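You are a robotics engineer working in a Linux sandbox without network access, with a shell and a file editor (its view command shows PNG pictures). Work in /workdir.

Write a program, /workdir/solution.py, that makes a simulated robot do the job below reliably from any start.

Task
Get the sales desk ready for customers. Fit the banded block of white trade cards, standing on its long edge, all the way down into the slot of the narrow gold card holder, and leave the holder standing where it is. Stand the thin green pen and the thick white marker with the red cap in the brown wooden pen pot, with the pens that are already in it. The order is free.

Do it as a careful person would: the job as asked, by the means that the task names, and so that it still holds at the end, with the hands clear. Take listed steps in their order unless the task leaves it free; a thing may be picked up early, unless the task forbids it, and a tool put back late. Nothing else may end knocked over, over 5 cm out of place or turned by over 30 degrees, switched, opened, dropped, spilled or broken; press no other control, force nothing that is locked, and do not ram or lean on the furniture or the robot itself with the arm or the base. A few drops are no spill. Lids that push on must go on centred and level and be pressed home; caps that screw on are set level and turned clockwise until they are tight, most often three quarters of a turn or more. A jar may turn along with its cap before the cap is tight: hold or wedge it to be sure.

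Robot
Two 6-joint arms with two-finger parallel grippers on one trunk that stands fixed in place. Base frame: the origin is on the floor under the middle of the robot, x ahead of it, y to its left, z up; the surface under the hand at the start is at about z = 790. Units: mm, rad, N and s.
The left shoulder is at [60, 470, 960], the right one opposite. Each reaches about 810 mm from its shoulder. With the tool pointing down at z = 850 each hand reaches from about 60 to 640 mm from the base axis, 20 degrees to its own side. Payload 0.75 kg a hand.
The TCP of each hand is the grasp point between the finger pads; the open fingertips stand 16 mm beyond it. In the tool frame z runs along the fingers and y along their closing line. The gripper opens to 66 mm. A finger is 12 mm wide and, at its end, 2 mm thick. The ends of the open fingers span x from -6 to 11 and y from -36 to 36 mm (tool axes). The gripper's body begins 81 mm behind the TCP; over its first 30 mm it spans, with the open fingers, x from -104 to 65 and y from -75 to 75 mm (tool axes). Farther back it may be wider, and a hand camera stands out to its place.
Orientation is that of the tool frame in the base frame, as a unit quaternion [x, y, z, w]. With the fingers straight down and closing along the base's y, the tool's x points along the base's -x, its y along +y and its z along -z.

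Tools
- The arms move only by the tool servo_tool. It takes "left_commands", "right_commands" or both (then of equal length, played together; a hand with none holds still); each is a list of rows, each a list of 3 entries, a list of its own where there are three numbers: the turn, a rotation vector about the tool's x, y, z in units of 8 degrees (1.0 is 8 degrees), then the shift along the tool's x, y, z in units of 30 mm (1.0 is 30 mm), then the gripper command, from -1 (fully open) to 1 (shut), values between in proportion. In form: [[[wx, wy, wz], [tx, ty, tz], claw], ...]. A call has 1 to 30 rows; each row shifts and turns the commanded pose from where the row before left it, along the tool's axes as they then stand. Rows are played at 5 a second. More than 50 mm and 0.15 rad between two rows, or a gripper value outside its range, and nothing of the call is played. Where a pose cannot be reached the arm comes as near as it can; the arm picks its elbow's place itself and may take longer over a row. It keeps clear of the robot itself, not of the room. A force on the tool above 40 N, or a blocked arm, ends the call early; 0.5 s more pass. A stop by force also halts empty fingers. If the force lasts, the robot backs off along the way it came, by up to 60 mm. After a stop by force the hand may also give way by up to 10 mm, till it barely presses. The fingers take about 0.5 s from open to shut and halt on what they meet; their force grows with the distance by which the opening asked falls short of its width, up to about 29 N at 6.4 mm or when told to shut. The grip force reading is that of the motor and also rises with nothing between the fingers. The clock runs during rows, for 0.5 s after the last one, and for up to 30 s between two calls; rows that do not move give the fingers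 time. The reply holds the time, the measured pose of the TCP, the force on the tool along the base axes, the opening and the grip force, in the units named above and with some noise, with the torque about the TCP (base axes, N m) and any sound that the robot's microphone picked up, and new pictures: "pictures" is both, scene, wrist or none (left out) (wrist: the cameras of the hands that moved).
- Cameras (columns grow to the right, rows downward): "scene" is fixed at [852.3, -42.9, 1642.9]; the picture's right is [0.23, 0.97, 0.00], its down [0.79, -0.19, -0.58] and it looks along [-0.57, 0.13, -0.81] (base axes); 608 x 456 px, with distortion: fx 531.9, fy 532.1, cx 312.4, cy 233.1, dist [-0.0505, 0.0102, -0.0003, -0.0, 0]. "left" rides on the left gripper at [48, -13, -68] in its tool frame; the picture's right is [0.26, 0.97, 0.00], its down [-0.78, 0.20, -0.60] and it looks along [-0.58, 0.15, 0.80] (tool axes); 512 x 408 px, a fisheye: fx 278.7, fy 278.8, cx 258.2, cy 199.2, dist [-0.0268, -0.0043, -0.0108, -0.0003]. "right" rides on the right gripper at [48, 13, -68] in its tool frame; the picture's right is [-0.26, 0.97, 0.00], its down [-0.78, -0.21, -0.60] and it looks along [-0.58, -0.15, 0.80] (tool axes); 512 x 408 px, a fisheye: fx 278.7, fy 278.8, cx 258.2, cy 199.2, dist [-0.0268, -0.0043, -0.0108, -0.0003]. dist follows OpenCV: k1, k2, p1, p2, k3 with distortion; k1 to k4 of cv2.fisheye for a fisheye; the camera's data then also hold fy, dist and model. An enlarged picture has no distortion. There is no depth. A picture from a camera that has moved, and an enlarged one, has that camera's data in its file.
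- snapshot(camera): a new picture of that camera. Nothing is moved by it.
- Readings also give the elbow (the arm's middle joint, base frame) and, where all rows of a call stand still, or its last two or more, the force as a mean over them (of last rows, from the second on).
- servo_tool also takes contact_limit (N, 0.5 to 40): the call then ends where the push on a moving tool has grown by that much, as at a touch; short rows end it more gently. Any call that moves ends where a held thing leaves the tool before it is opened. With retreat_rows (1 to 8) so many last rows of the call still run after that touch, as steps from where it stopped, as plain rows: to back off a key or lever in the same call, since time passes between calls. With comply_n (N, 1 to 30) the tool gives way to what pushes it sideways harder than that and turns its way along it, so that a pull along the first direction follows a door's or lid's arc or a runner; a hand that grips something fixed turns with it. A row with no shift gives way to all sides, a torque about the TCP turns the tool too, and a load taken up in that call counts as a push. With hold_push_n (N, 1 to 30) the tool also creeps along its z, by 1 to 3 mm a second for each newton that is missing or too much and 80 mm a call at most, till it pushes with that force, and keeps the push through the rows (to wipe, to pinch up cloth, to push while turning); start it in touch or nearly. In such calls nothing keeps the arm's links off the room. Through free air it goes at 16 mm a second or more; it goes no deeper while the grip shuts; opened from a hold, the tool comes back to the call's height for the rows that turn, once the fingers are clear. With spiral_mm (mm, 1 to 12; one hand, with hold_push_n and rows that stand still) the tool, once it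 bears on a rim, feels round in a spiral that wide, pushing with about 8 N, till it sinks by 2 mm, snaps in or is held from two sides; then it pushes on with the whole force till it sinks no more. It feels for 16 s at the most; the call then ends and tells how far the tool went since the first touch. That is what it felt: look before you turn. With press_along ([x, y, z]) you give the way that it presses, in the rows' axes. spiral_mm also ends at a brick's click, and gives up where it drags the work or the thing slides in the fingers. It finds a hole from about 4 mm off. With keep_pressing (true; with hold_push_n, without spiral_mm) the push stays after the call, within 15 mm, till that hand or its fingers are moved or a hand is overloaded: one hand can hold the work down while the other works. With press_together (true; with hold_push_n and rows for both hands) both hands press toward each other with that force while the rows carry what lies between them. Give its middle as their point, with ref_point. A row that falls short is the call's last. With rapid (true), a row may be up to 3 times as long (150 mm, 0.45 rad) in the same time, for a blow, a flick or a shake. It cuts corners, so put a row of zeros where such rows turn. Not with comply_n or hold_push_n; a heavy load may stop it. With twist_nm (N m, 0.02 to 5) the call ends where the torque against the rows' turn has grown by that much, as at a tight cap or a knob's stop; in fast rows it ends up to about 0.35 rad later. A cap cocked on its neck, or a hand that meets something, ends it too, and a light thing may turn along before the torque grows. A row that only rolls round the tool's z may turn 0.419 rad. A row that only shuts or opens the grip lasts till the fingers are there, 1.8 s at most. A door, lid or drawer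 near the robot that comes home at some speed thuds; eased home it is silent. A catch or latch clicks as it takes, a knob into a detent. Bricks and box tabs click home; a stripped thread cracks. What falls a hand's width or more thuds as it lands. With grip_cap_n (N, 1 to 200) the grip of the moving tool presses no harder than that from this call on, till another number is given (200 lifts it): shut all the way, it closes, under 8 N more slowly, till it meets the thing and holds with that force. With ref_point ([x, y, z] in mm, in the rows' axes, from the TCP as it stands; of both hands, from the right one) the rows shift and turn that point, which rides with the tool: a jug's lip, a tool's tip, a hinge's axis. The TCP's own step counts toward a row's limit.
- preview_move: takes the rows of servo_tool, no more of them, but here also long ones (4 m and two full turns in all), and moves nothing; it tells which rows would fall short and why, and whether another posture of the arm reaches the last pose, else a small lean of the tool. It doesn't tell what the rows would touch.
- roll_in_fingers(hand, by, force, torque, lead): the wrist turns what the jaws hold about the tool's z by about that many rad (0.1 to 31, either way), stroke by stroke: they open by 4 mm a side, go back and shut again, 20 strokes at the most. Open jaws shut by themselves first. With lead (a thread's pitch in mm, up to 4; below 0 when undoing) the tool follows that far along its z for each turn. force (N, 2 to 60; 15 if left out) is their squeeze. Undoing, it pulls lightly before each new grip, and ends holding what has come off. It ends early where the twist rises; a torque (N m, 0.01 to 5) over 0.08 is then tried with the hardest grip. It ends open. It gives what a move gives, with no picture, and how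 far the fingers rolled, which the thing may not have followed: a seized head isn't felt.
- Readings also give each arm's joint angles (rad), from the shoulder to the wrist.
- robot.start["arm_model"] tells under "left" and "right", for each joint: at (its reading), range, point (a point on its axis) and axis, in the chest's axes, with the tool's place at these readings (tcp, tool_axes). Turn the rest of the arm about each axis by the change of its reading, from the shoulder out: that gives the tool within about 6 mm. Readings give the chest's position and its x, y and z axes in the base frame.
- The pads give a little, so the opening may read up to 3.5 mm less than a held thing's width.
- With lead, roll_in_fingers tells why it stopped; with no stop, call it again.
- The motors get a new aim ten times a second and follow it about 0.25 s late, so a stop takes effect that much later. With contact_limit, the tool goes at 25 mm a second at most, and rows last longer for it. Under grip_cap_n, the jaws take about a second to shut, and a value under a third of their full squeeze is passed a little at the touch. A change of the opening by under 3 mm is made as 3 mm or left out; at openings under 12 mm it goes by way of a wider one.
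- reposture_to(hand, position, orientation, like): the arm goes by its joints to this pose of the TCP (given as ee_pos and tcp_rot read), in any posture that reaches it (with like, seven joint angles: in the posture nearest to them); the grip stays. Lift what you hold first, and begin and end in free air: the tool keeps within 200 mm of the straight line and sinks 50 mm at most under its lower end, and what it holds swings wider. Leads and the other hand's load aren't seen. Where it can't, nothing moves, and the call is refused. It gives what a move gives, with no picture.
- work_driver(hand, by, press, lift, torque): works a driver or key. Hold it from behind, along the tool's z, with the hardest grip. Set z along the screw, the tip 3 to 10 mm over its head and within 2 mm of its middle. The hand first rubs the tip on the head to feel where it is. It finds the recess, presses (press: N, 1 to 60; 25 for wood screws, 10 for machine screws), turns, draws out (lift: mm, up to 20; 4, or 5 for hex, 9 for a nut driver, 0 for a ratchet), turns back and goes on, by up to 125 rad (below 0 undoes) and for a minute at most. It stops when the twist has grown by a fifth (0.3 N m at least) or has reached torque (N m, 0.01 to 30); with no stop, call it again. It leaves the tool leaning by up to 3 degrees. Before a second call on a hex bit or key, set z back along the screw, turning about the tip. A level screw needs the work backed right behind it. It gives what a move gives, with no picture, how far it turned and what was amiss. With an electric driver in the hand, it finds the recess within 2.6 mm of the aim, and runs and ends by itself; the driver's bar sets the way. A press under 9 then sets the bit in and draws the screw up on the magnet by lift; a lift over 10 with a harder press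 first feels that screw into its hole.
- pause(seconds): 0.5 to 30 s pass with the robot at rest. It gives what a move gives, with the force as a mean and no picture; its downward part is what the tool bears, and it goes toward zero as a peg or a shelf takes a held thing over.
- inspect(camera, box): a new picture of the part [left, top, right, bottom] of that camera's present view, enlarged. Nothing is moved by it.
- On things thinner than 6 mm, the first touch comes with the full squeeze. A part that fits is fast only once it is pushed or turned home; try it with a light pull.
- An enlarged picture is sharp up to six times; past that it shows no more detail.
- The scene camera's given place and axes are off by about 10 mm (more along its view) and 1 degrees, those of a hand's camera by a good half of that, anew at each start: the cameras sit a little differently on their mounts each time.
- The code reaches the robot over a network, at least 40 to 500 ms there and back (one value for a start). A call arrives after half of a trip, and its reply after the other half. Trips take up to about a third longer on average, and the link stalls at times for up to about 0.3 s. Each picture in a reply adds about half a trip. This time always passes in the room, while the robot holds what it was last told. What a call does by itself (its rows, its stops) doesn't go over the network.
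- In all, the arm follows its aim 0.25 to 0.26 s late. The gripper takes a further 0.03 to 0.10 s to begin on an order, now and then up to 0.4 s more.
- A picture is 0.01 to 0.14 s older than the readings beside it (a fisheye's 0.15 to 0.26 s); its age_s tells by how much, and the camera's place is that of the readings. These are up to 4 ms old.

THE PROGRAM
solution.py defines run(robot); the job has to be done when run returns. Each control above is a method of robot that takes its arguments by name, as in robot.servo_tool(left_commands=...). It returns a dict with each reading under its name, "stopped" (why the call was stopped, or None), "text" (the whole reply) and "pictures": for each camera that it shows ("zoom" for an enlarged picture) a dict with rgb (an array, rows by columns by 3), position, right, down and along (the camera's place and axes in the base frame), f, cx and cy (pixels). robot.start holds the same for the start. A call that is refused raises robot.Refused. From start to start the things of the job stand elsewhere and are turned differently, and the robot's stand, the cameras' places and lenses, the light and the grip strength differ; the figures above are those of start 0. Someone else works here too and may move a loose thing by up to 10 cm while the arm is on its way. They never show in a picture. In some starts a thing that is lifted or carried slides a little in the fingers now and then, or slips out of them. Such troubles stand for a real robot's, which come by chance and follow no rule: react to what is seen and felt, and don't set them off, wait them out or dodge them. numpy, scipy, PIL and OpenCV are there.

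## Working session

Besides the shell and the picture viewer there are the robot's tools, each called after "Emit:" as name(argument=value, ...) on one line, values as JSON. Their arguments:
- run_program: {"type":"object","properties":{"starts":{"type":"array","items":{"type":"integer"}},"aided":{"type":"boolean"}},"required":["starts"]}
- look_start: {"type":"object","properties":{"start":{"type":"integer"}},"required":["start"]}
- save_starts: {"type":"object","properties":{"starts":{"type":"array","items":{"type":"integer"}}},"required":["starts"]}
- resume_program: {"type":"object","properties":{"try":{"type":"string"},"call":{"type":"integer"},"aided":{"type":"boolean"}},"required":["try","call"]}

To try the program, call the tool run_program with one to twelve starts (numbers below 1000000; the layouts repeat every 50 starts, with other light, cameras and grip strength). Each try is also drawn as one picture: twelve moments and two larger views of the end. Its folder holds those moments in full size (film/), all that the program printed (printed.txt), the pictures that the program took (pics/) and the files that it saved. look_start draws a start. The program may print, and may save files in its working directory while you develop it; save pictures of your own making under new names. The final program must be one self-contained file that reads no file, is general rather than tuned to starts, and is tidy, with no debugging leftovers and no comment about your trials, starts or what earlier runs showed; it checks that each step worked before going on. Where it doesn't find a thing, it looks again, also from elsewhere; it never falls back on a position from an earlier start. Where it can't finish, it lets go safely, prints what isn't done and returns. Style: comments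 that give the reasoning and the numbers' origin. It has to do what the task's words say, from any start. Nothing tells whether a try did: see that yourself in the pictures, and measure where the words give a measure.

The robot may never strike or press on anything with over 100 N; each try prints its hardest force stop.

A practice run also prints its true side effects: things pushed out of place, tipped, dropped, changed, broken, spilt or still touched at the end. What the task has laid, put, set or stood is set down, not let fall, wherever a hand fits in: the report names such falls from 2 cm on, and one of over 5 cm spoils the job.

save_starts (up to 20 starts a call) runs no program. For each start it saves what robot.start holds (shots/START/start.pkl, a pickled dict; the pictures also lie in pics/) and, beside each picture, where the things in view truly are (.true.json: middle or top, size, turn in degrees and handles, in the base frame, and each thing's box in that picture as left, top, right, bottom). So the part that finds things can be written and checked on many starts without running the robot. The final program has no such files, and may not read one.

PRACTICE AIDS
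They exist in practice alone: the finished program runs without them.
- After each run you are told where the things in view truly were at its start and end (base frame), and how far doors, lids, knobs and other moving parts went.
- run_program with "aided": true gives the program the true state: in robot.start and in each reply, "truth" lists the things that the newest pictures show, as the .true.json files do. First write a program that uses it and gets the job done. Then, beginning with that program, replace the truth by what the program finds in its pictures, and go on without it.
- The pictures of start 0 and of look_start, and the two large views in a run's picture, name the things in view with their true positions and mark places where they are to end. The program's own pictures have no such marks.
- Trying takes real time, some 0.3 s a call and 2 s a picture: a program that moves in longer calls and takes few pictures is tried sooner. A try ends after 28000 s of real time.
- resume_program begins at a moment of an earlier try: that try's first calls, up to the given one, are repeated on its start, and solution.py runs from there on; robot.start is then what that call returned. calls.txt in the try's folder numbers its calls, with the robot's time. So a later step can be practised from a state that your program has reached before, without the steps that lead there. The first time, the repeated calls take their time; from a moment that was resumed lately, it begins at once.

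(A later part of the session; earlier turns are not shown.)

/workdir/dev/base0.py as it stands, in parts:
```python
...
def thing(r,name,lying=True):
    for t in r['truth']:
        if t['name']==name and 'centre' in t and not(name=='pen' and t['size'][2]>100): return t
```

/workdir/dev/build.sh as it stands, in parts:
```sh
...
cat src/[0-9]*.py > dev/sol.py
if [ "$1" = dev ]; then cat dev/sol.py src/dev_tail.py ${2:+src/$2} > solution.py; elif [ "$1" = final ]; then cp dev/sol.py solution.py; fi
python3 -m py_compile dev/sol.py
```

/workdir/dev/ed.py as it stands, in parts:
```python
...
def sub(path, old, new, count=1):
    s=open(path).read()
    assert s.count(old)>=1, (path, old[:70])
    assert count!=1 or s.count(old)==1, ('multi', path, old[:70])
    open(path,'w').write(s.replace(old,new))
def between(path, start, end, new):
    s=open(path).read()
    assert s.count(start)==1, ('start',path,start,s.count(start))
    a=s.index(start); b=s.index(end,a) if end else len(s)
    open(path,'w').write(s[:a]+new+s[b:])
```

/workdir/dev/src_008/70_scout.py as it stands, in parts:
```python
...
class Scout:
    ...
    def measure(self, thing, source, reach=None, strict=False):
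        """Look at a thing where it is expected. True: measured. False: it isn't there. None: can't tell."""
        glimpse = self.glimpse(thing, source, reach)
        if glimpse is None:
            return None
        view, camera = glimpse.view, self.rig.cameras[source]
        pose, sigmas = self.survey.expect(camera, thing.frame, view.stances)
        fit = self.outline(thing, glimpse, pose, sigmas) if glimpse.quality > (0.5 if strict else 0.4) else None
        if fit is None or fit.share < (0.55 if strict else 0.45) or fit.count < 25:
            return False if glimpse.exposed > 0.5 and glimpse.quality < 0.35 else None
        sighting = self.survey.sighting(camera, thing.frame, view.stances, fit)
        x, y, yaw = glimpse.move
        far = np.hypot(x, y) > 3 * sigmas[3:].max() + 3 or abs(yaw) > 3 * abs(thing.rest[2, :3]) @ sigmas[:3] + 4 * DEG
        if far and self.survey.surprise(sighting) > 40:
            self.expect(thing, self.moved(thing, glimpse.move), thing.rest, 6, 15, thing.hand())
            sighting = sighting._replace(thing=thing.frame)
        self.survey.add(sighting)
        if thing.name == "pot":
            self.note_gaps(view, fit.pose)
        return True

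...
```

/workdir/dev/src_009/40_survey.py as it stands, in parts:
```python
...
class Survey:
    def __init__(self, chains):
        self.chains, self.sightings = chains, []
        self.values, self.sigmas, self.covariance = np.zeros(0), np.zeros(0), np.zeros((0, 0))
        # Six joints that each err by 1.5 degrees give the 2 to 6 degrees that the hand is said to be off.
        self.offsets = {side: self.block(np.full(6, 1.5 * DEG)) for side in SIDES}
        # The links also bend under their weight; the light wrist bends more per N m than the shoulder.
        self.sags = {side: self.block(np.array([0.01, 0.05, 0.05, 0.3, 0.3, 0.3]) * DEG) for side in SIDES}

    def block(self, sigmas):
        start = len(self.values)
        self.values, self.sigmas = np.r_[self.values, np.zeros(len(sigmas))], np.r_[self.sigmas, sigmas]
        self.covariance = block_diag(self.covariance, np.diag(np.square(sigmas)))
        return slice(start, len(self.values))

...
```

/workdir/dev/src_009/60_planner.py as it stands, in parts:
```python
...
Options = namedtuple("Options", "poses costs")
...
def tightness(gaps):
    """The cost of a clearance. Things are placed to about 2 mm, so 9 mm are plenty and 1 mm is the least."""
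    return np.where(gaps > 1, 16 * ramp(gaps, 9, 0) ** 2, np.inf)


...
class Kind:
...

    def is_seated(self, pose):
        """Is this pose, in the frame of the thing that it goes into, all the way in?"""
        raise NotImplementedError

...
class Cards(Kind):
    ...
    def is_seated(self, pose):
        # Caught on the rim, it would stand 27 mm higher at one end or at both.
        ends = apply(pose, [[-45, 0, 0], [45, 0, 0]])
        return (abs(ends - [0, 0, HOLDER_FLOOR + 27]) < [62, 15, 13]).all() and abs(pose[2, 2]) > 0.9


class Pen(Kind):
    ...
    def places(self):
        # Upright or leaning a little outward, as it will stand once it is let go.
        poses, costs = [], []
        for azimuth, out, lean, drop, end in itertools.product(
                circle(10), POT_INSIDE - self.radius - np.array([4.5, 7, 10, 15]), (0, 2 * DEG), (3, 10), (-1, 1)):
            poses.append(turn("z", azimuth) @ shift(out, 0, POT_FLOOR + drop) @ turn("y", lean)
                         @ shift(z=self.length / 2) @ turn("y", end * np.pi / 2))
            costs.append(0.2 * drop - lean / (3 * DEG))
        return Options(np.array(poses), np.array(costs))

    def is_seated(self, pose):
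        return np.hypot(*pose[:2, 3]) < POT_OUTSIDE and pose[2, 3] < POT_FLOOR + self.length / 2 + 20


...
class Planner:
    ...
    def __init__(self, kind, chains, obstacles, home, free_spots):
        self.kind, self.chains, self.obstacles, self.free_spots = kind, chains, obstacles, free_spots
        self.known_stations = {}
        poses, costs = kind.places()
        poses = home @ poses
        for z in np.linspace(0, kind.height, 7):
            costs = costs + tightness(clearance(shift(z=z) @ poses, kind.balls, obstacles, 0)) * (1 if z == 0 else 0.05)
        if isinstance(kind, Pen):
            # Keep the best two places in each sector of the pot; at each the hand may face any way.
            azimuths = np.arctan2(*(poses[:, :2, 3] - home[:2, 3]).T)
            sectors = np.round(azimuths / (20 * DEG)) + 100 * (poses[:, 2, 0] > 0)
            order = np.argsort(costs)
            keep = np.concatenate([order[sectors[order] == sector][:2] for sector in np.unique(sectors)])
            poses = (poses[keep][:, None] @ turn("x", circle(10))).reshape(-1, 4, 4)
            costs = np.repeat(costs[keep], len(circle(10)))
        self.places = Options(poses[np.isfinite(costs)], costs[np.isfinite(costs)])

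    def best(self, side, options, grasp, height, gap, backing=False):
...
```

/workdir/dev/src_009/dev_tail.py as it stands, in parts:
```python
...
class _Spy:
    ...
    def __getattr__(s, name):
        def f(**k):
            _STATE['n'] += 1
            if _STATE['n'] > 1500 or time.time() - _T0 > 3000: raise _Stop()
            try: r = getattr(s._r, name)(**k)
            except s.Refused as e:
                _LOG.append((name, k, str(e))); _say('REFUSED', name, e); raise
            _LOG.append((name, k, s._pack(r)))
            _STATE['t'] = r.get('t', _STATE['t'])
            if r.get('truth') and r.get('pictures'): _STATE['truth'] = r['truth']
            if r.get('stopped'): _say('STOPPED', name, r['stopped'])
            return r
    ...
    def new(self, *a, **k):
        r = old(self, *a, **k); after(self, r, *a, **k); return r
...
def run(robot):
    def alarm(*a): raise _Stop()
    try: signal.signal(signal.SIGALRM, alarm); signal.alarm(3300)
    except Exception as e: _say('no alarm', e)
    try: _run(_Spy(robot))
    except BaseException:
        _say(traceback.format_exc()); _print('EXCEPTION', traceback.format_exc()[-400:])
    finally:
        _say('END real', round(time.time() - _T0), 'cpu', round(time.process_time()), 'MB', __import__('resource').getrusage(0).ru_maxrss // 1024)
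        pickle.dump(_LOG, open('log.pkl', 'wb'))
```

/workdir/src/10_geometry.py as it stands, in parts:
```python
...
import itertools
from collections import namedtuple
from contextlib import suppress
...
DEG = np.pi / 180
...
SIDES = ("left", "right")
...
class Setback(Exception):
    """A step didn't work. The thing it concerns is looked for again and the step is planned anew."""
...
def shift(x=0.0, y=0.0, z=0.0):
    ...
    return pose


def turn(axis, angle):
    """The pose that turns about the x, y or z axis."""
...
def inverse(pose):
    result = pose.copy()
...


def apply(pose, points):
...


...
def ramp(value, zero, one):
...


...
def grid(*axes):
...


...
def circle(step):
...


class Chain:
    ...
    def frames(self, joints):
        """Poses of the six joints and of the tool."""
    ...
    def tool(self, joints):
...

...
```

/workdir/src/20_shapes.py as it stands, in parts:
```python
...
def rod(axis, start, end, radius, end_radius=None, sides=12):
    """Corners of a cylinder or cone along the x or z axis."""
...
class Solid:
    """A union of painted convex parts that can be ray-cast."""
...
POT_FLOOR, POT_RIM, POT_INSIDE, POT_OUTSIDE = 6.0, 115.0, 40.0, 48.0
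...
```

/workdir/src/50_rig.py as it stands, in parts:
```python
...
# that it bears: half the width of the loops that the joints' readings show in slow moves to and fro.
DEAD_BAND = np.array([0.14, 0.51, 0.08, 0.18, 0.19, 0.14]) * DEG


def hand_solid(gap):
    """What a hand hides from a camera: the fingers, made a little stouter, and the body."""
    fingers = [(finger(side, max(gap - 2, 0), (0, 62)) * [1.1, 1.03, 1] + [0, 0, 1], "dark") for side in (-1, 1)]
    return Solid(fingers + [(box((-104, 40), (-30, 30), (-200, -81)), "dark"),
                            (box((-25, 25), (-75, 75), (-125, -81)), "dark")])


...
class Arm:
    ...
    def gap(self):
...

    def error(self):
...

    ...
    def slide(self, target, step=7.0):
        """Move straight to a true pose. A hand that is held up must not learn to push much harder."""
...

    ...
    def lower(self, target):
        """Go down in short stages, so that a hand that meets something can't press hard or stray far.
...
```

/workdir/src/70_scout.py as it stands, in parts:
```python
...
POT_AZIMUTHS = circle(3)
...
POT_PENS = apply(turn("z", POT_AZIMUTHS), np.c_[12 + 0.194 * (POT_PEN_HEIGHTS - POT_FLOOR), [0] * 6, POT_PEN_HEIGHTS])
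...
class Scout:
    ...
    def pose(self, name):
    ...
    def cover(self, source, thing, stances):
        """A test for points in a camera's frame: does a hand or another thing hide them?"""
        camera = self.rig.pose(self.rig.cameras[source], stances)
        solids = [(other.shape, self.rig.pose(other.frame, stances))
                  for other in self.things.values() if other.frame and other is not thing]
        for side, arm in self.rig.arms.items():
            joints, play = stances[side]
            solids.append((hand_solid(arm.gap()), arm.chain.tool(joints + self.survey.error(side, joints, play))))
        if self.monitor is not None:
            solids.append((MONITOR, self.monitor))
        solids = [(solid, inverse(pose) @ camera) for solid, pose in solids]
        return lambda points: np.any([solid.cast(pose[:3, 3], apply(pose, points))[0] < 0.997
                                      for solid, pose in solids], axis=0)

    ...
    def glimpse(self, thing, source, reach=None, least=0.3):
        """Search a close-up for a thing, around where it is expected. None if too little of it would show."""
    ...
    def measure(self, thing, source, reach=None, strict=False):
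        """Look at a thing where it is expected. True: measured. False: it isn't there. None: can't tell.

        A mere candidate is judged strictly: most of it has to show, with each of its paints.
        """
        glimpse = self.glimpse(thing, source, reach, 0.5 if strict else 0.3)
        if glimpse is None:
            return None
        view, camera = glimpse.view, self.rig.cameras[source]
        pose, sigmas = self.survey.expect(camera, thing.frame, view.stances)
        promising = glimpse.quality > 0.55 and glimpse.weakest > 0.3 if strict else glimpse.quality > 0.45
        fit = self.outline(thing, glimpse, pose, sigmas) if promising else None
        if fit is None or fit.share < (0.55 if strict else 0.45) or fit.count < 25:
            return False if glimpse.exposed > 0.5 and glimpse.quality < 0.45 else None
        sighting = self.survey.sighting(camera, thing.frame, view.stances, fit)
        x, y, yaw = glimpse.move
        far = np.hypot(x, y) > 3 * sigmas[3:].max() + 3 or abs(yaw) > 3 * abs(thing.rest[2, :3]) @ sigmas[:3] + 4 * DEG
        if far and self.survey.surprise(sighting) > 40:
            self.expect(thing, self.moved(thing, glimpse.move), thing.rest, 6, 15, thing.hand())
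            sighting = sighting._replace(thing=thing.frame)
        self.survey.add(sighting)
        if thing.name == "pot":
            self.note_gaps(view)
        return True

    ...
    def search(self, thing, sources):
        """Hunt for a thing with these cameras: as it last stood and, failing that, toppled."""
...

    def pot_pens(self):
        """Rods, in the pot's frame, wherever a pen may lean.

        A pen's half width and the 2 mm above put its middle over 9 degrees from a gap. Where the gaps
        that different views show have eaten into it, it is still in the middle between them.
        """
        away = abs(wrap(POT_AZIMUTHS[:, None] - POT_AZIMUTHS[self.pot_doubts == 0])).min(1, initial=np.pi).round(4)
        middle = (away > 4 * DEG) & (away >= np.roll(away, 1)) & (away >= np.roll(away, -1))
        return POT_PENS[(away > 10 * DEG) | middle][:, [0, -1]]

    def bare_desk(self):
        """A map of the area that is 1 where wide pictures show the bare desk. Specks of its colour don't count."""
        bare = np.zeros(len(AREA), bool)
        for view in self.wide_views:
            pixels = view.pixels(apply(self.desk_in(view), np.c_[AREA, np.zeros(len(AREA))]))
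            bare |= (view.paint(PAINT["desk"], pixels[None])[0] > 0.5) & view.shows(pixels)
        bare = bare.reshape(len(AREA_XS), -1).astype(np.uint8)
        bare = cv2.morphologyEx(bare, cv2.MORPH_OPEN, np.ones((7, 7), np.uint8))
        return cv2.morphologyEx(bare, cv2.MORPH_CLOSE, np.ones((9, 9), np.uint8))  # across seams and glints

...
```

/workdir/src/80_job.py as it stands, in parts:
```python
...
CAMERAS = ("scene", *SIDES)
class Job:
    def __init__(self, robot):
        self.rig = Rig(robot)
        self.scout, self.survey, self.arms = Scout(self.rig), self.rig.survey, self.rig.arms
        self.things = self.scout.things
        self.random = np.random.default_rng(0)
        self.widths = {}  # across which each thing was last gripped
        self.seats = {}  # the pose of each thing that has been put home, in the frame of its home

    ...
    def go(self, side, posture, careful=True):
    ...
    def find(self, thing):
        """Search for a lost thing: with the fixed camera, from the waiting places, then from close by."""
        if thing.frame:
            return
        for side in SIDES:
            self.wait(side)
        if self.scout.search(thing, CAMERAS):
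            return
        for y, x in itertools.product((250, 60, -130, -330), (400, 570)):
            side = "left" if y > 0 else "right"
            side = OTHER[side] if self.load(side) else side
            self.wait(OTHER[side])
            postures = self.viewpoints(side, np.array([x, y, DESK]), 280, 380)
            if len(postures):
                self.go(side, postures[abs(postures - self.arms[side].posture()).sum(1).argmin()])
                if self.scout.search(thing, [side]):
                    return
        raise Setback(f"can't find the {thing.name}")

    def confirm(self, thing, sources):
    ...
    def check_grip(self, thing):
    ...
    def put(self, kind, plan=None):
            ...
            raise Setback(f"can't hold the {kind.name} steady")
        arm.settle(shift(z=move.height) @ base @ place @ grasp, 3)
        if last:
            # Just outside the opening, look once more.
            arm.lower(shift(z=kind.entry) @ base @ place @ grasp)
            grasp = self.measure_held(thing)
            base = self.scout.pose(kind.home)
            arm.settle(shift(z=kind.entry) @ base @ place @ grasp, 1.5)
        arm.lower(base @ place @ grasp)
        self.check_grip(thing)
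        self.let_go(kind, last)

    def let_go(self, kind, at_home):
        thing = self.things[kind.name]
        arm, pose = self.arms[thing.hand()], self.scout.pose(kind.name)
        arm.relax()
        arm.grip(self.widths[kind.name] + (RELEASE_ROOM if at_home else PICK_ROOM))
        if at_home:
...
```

View /workdir/dev/m.png

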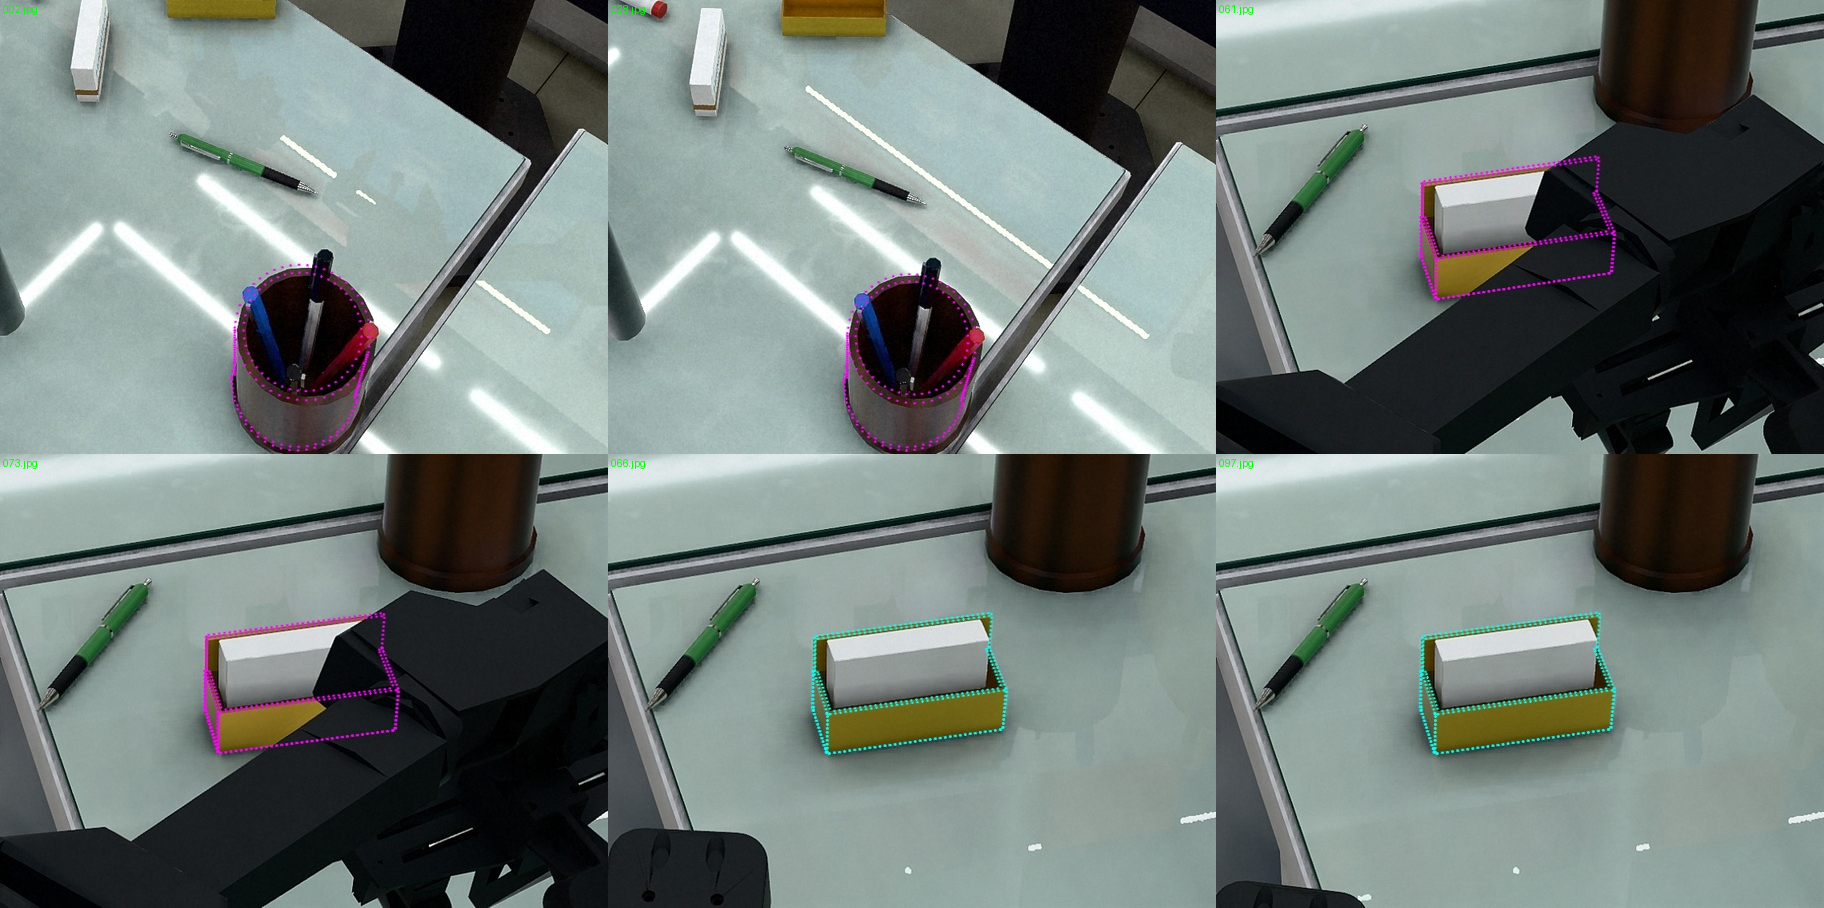

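```bash
cd /workdir; export OMP_NUM_THREADS=1; cat > /tmp/e2.py <<'EOF'
import sys;sys.path.insert(0,'/workdir/dev')
from ed import *
# limbs hide things too
sub('src/50_rig.py','''def hand_solid(gap):
''','''LIMB = Solid([(rod("z", -30, 335, 42, sides=8), "dark")])  # what an upper arm or a forearm hides from a camera


def hand_solid(gap):
''')
sub('src/50_rig.py','''0.19, 0.14]) * DEG


LIMB''','''0.19, 0.14]) * DEG
LIMB''')
sub('src/70_scout.py','''            solids.append((hand_solid(arm.gap()), arm.chain.tool(joints + self.survey.error(side, joints, play))))
''','''            _, upper, _, fore, _, _, tool = arm.chain.frames(joints + self.survey.error(side, joints, play))
            solids += [(LIMB, upper), (LIMB, fore), (hand_solid(arm.gap()), tool)]
''')
sub('src/70_scout.py','does a hand or another thing hide them?','does an arm or another thing hide them?')
sub('src/70_scout.py','if strict else glimpse.quality > 0.45','if strict else glimpse.quality > 0.3')
sub('src/70_scout.py','glimpse.exposed > 0.5 and glimpse.quality < 0.45','glimpse.exposed > 0.5 and glimpse.quality < 0.3')
between('src/70_scout.py','    def pot_pens(self):','    def bare_desk(self):','''    def pot_pens(self):
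        """Rods, in the pot's frame, wherever a pen may lean.

        A pen's half width and the 2 mm above put its middle over 9 degrees from a gap. Seen edge-on,
        it blurs into a stretch of up to 70 degrees, but is then near the middle of that.
        """
        turns = POT_AZIMUTHS[self.pot_doubts == 0] - POT_AZIMUTHS[:, None]
        ahead, behind = ((way * turns % (2 * np.pi)).min(1, initial=2 * np.pi) / DEG for way in (1, -1))
        half = (ahead + behind) / 2
        leeway = np.clip(half - 10, 2, np.where(half < 35, 7, np.inf))
        return POT_PENS[(half > 4) & (abs(ahead - behind) / 2 < leeway)][:, [0, -1]]

''')
sub('src/60_planner.py','''    return np.where(gaps > 1, 16 * ramp(gaps, 9, 0) ** 2, np.inf)
''','''    return np.where(gaps > 1, ramp(gaps, 9, 0) ** 2 * (15 + 2.5 / np.maximum(gaps - 1, 0.01)), np.inf)
''')
between('src/60_planner.py','''        # Upright or leaning a little outward, as it will stand once it is let go.''','''    def is_seated(self, pose):
        return np.hypot''','''        # The foot comes down 21 mm from the middle: 10 mm or more inside the rim, outside the other pens' feet.
        # Leaning out to within 4 mm of the rim, the thing stays on its side of the pot once it is let go.
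        lean = np.arctan2(POT_INSIDE - self.radius - 4 - 21, POT_RIM - POT_FLOOR)
        azimuth, drop, end = grid(circle(5), (4, 13), (-1, 1)).T
        poses = (turn("z", azimuth) @ shift(21, 0, POT_FLOOR + drop) @ turn("y", lean) @ shift(z=self.length / 2)
                 @ turn("y", end * np.pi / 2))
        return Options(poses, 0.3 * drop)

''')
between('src/60_planner.py','''            # Keep the best two places in each sector''','''        self.places = Options''','''            # Keep the best place of each sort in each sector of the pot; there the hand may face any way.
            azimuths = np.arctan2(*(poses[:, :2, 3] - home[:2, 3]).T)
            sorts = np.c_[azimuths / (20 * DEG), poses[:, 2, 0], apply(inverse(home), poses[:, :3, 3])[:, 2]].round()
            order = np.argsort(costs)
            keep = order[np.unique(sorts[order].astype(int), axis=0, return_index=True)[1]]
            poses = (poses[keep][:, None] @ turn("x", circle(10))).reshape(-1, 4, 4)
            costs = np.repeat(costs[keep], len(circle(10)))
        poses, costs = poses[np.isfinite(costs)], costs[np.isfinite(costs)]
''')
sub('src/60_planner.py','''        self.places = Options(poses[np.isfinite(costs)], costs[np.isfinite(costs)])
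''','''        self.places = Options(poses, costs - costs.min(initial=np.inf))
''')
# job
sub('src/80_job.py','''        arm.lower(base @ place @ grasp)
        self.check_grip(thing)
''','''        try:
            arm.lower(base @ place @ grasp)
        except Setback:
            # Held up with less than 2 cm to go, say by the foot of another pen, it may as well be let go.
            if not (last and kind.is_seated(inverse(base) @ self.scout.pose(kind.name))):
                raise
            arm.slide(shift(z=1) @ arm.pose())
        self.check_grip(thing)
''')
sub('src/60_planner.py','pose[2, 3] < POT_FLOOR + self.length / 2 + 20','pose[2, 3] < POT_FLOOR + self.length / 2 + 18')
sub('src/80_job.py','''        if self.scout.search(thing, CAMERAS):
            return
        for y, x in itertools.product((250, 60, -130, -330), (400, 570)):
''','''        if self.scout.search(thing, CAMERAS):
            return
        # After two tours of the desk in vain, a third won't show anything new.
        for y, x in itertools.product((250, 60, -130, -330), (400, 570)) if self.misses[thing.name] < 2 else ():
''')
sub('src/80_job.py','''        raise Setback(f"can't find the {thing.name}")
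''','''        self.misses[thing.name] += 1
        raise Setback(f"can't find the {thing.name}")
''')
sub('src/80_job.py','''        self.widths = {}  #''','''        self.misses = Counter()  # how often each thing has been searched for in vain
        self.widths = {}  #''')
sub('src/10_geometry.py','from collections import namedtuple','from collections import Counter, namedtuple')
sub('src/50_rig.py','XXXX','XXXX') if 0 else None
sub('src/40_survey.py','''        # Six joints that each err by 1.5 degrees give the 2 to 6 degrees that the hand is said to be off.
        self.offsets = {side: self.block(np.full(6, 1.5 * DEG)) for side in SIDES}
''','''        # Errors of this size in the six joints give the 2 to 6 degrees that the hand is said to be off.
        self.offsets = {side: self.block(np.array([1.2, 1.2, 1.2, 2.3, 2, 2.3]) * DEG) for side in SIDES}
''')
sub('src/dev_tail.py',"_STATE['n'] > 1500 or time.time() - _T0 > 3000","_STATE['n'] > 750 or time.time() - _T0 > 2200")
sub('src/dev_tail.py',"signal.alarm(3300)","signal.alarm(2400)")
EOF
python3 /tmp/e2.py; dev/build.sh; cat dev/t11.py
```

```text
import sys,time;sys.path.insert(0,'/workdir/dev')
from sol import *
from truth import *
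np.set_printoptions(precision=0,suppress=True,linewidth=200)
st=load(0);chains={s:Chain(s,st) for s in SIDES}
NAMES={'holder':'card holder','pot':'pen pot','cards':'banded trade cards','pen':'pen','marker':'marker pen'}
def layout(s):
    T=truth(s);P={}
    if 'pen pot' not in T and T['potpens']: T['pen pot']=dict(centre=np.round(np.mean([t['centre'] for t in T['potpens']],0)/50)*50+[13,0,0],yaw=0)
    for n,m in NAMES.items():
        if m not in T: return None
        P[n]=shift(z=DESK+{'cards':27,'pen':5,'marker':8.7}.get(n,0))@planar(*T[m]['centre'][:2],T[m]['yaw']*DEG*(n!='pot'))
    return P
def obstacles(P,skip):
    O=[block_obstacle(P['holder'],c) for c in HOLDER_PARTS[:5]]+[Obstacle(P['pot']@shift(z=57.5),np.array([3,0,57.5]),0,42.5)]
    for a in (23,113,203,293):
        for d in(-3,3):
            M=P['pot']@turn('z',(a+d)*DEG);O.append(rod_obstacle(apply(M,[12,0,11]),apply(M,[39,0,150]),5.5))
    for n in('cards','pen','marker'):
        if n not in skip: O.append(block_obstacle(P[n],SHAPES[n].corners))
    M=P['pot']@shift(117,-450);O+=[block_obstacle(M,c) for c,_ in MONITOR.parts]
    O.append(block_obstacle(P['pot'],box((40,400),(60,500),(0,400))))
    return O
def desc(m):
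    R=m.tool[:3,:3];return f"{m.side[0]} {m.cost:.1f} tilt{np.degrees(np.arccos(-R[2,2])):.0f} hd{np.degrees(np.arctan2(R[1,2],R[0,2])):.0f} xz{R[2,0]:.1f} q{np.degrees(m.posture[3:])}"
for s in range(int(sys.argv[1]),int(sys.argv[2])):
    P=layout(s)
    if P is None: print(s,'incomplete');continue
    def spots():
        S=grid(np.arange(P['pot'][0,3]-293+90,600,30),np.arange(-300,200,30));return S,np.zeros(len(S))
    done=[];extra=[]
    if len(sys.argv)>4: P['cards']=P['cards']@shift(z=-27)@KINDS[0].rests[int(sys.argv[4])]
    for kind in KINDS[:1 if len(sys.argv)>4 else 3]:
        t0=time.time();done.append(kind.name)
        pl=Planner(kind,chains,obstacles(P,done)+extra,P[kind.home],spots())
        try:
            c,a,G,_,b,_=pl.pick(P[kind.name]);X=b.tool@inverse(G);rel=inverse(P[kind.home])@X
            direct=b.height!=PICK_HEIGHT
            o=f"{c:.1f} | {desc(a)} | {'HOME' if direct else 'relay'} {desc(b)}"
            for _ in range(3):
                if b.height!=PICK_HEIGHT: break
                c,a,G,_,b,_=pl.pick(X);o+=f" at {X[:2,3]} || {desc(a)} | {desc(b)}";X=b.tool@inverse(G);rel=inverse(P[kind.home])@X
            o+=f" az{np.degrees(np.arctan2(rel[1,3],rel[0,3])):.0f} r{np.hypot(*rel[:2,3]):.0f} z{rel[2,3]:.0f}"
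            if kind.name=='marker': extra=[block_obstacle(X,SHAPES['marker'].corners)]
        except Setback as e: o=str(e)
        print(s,kind.name,o if len(sys.argv)>3 else o[:5]+('R' if 'relay' in o else ' '),f'{time.time()-t0:.0f}s',end='\n' if len(sys.argv)>3 or kind.name=='pen' else '   ',flush=True)
```

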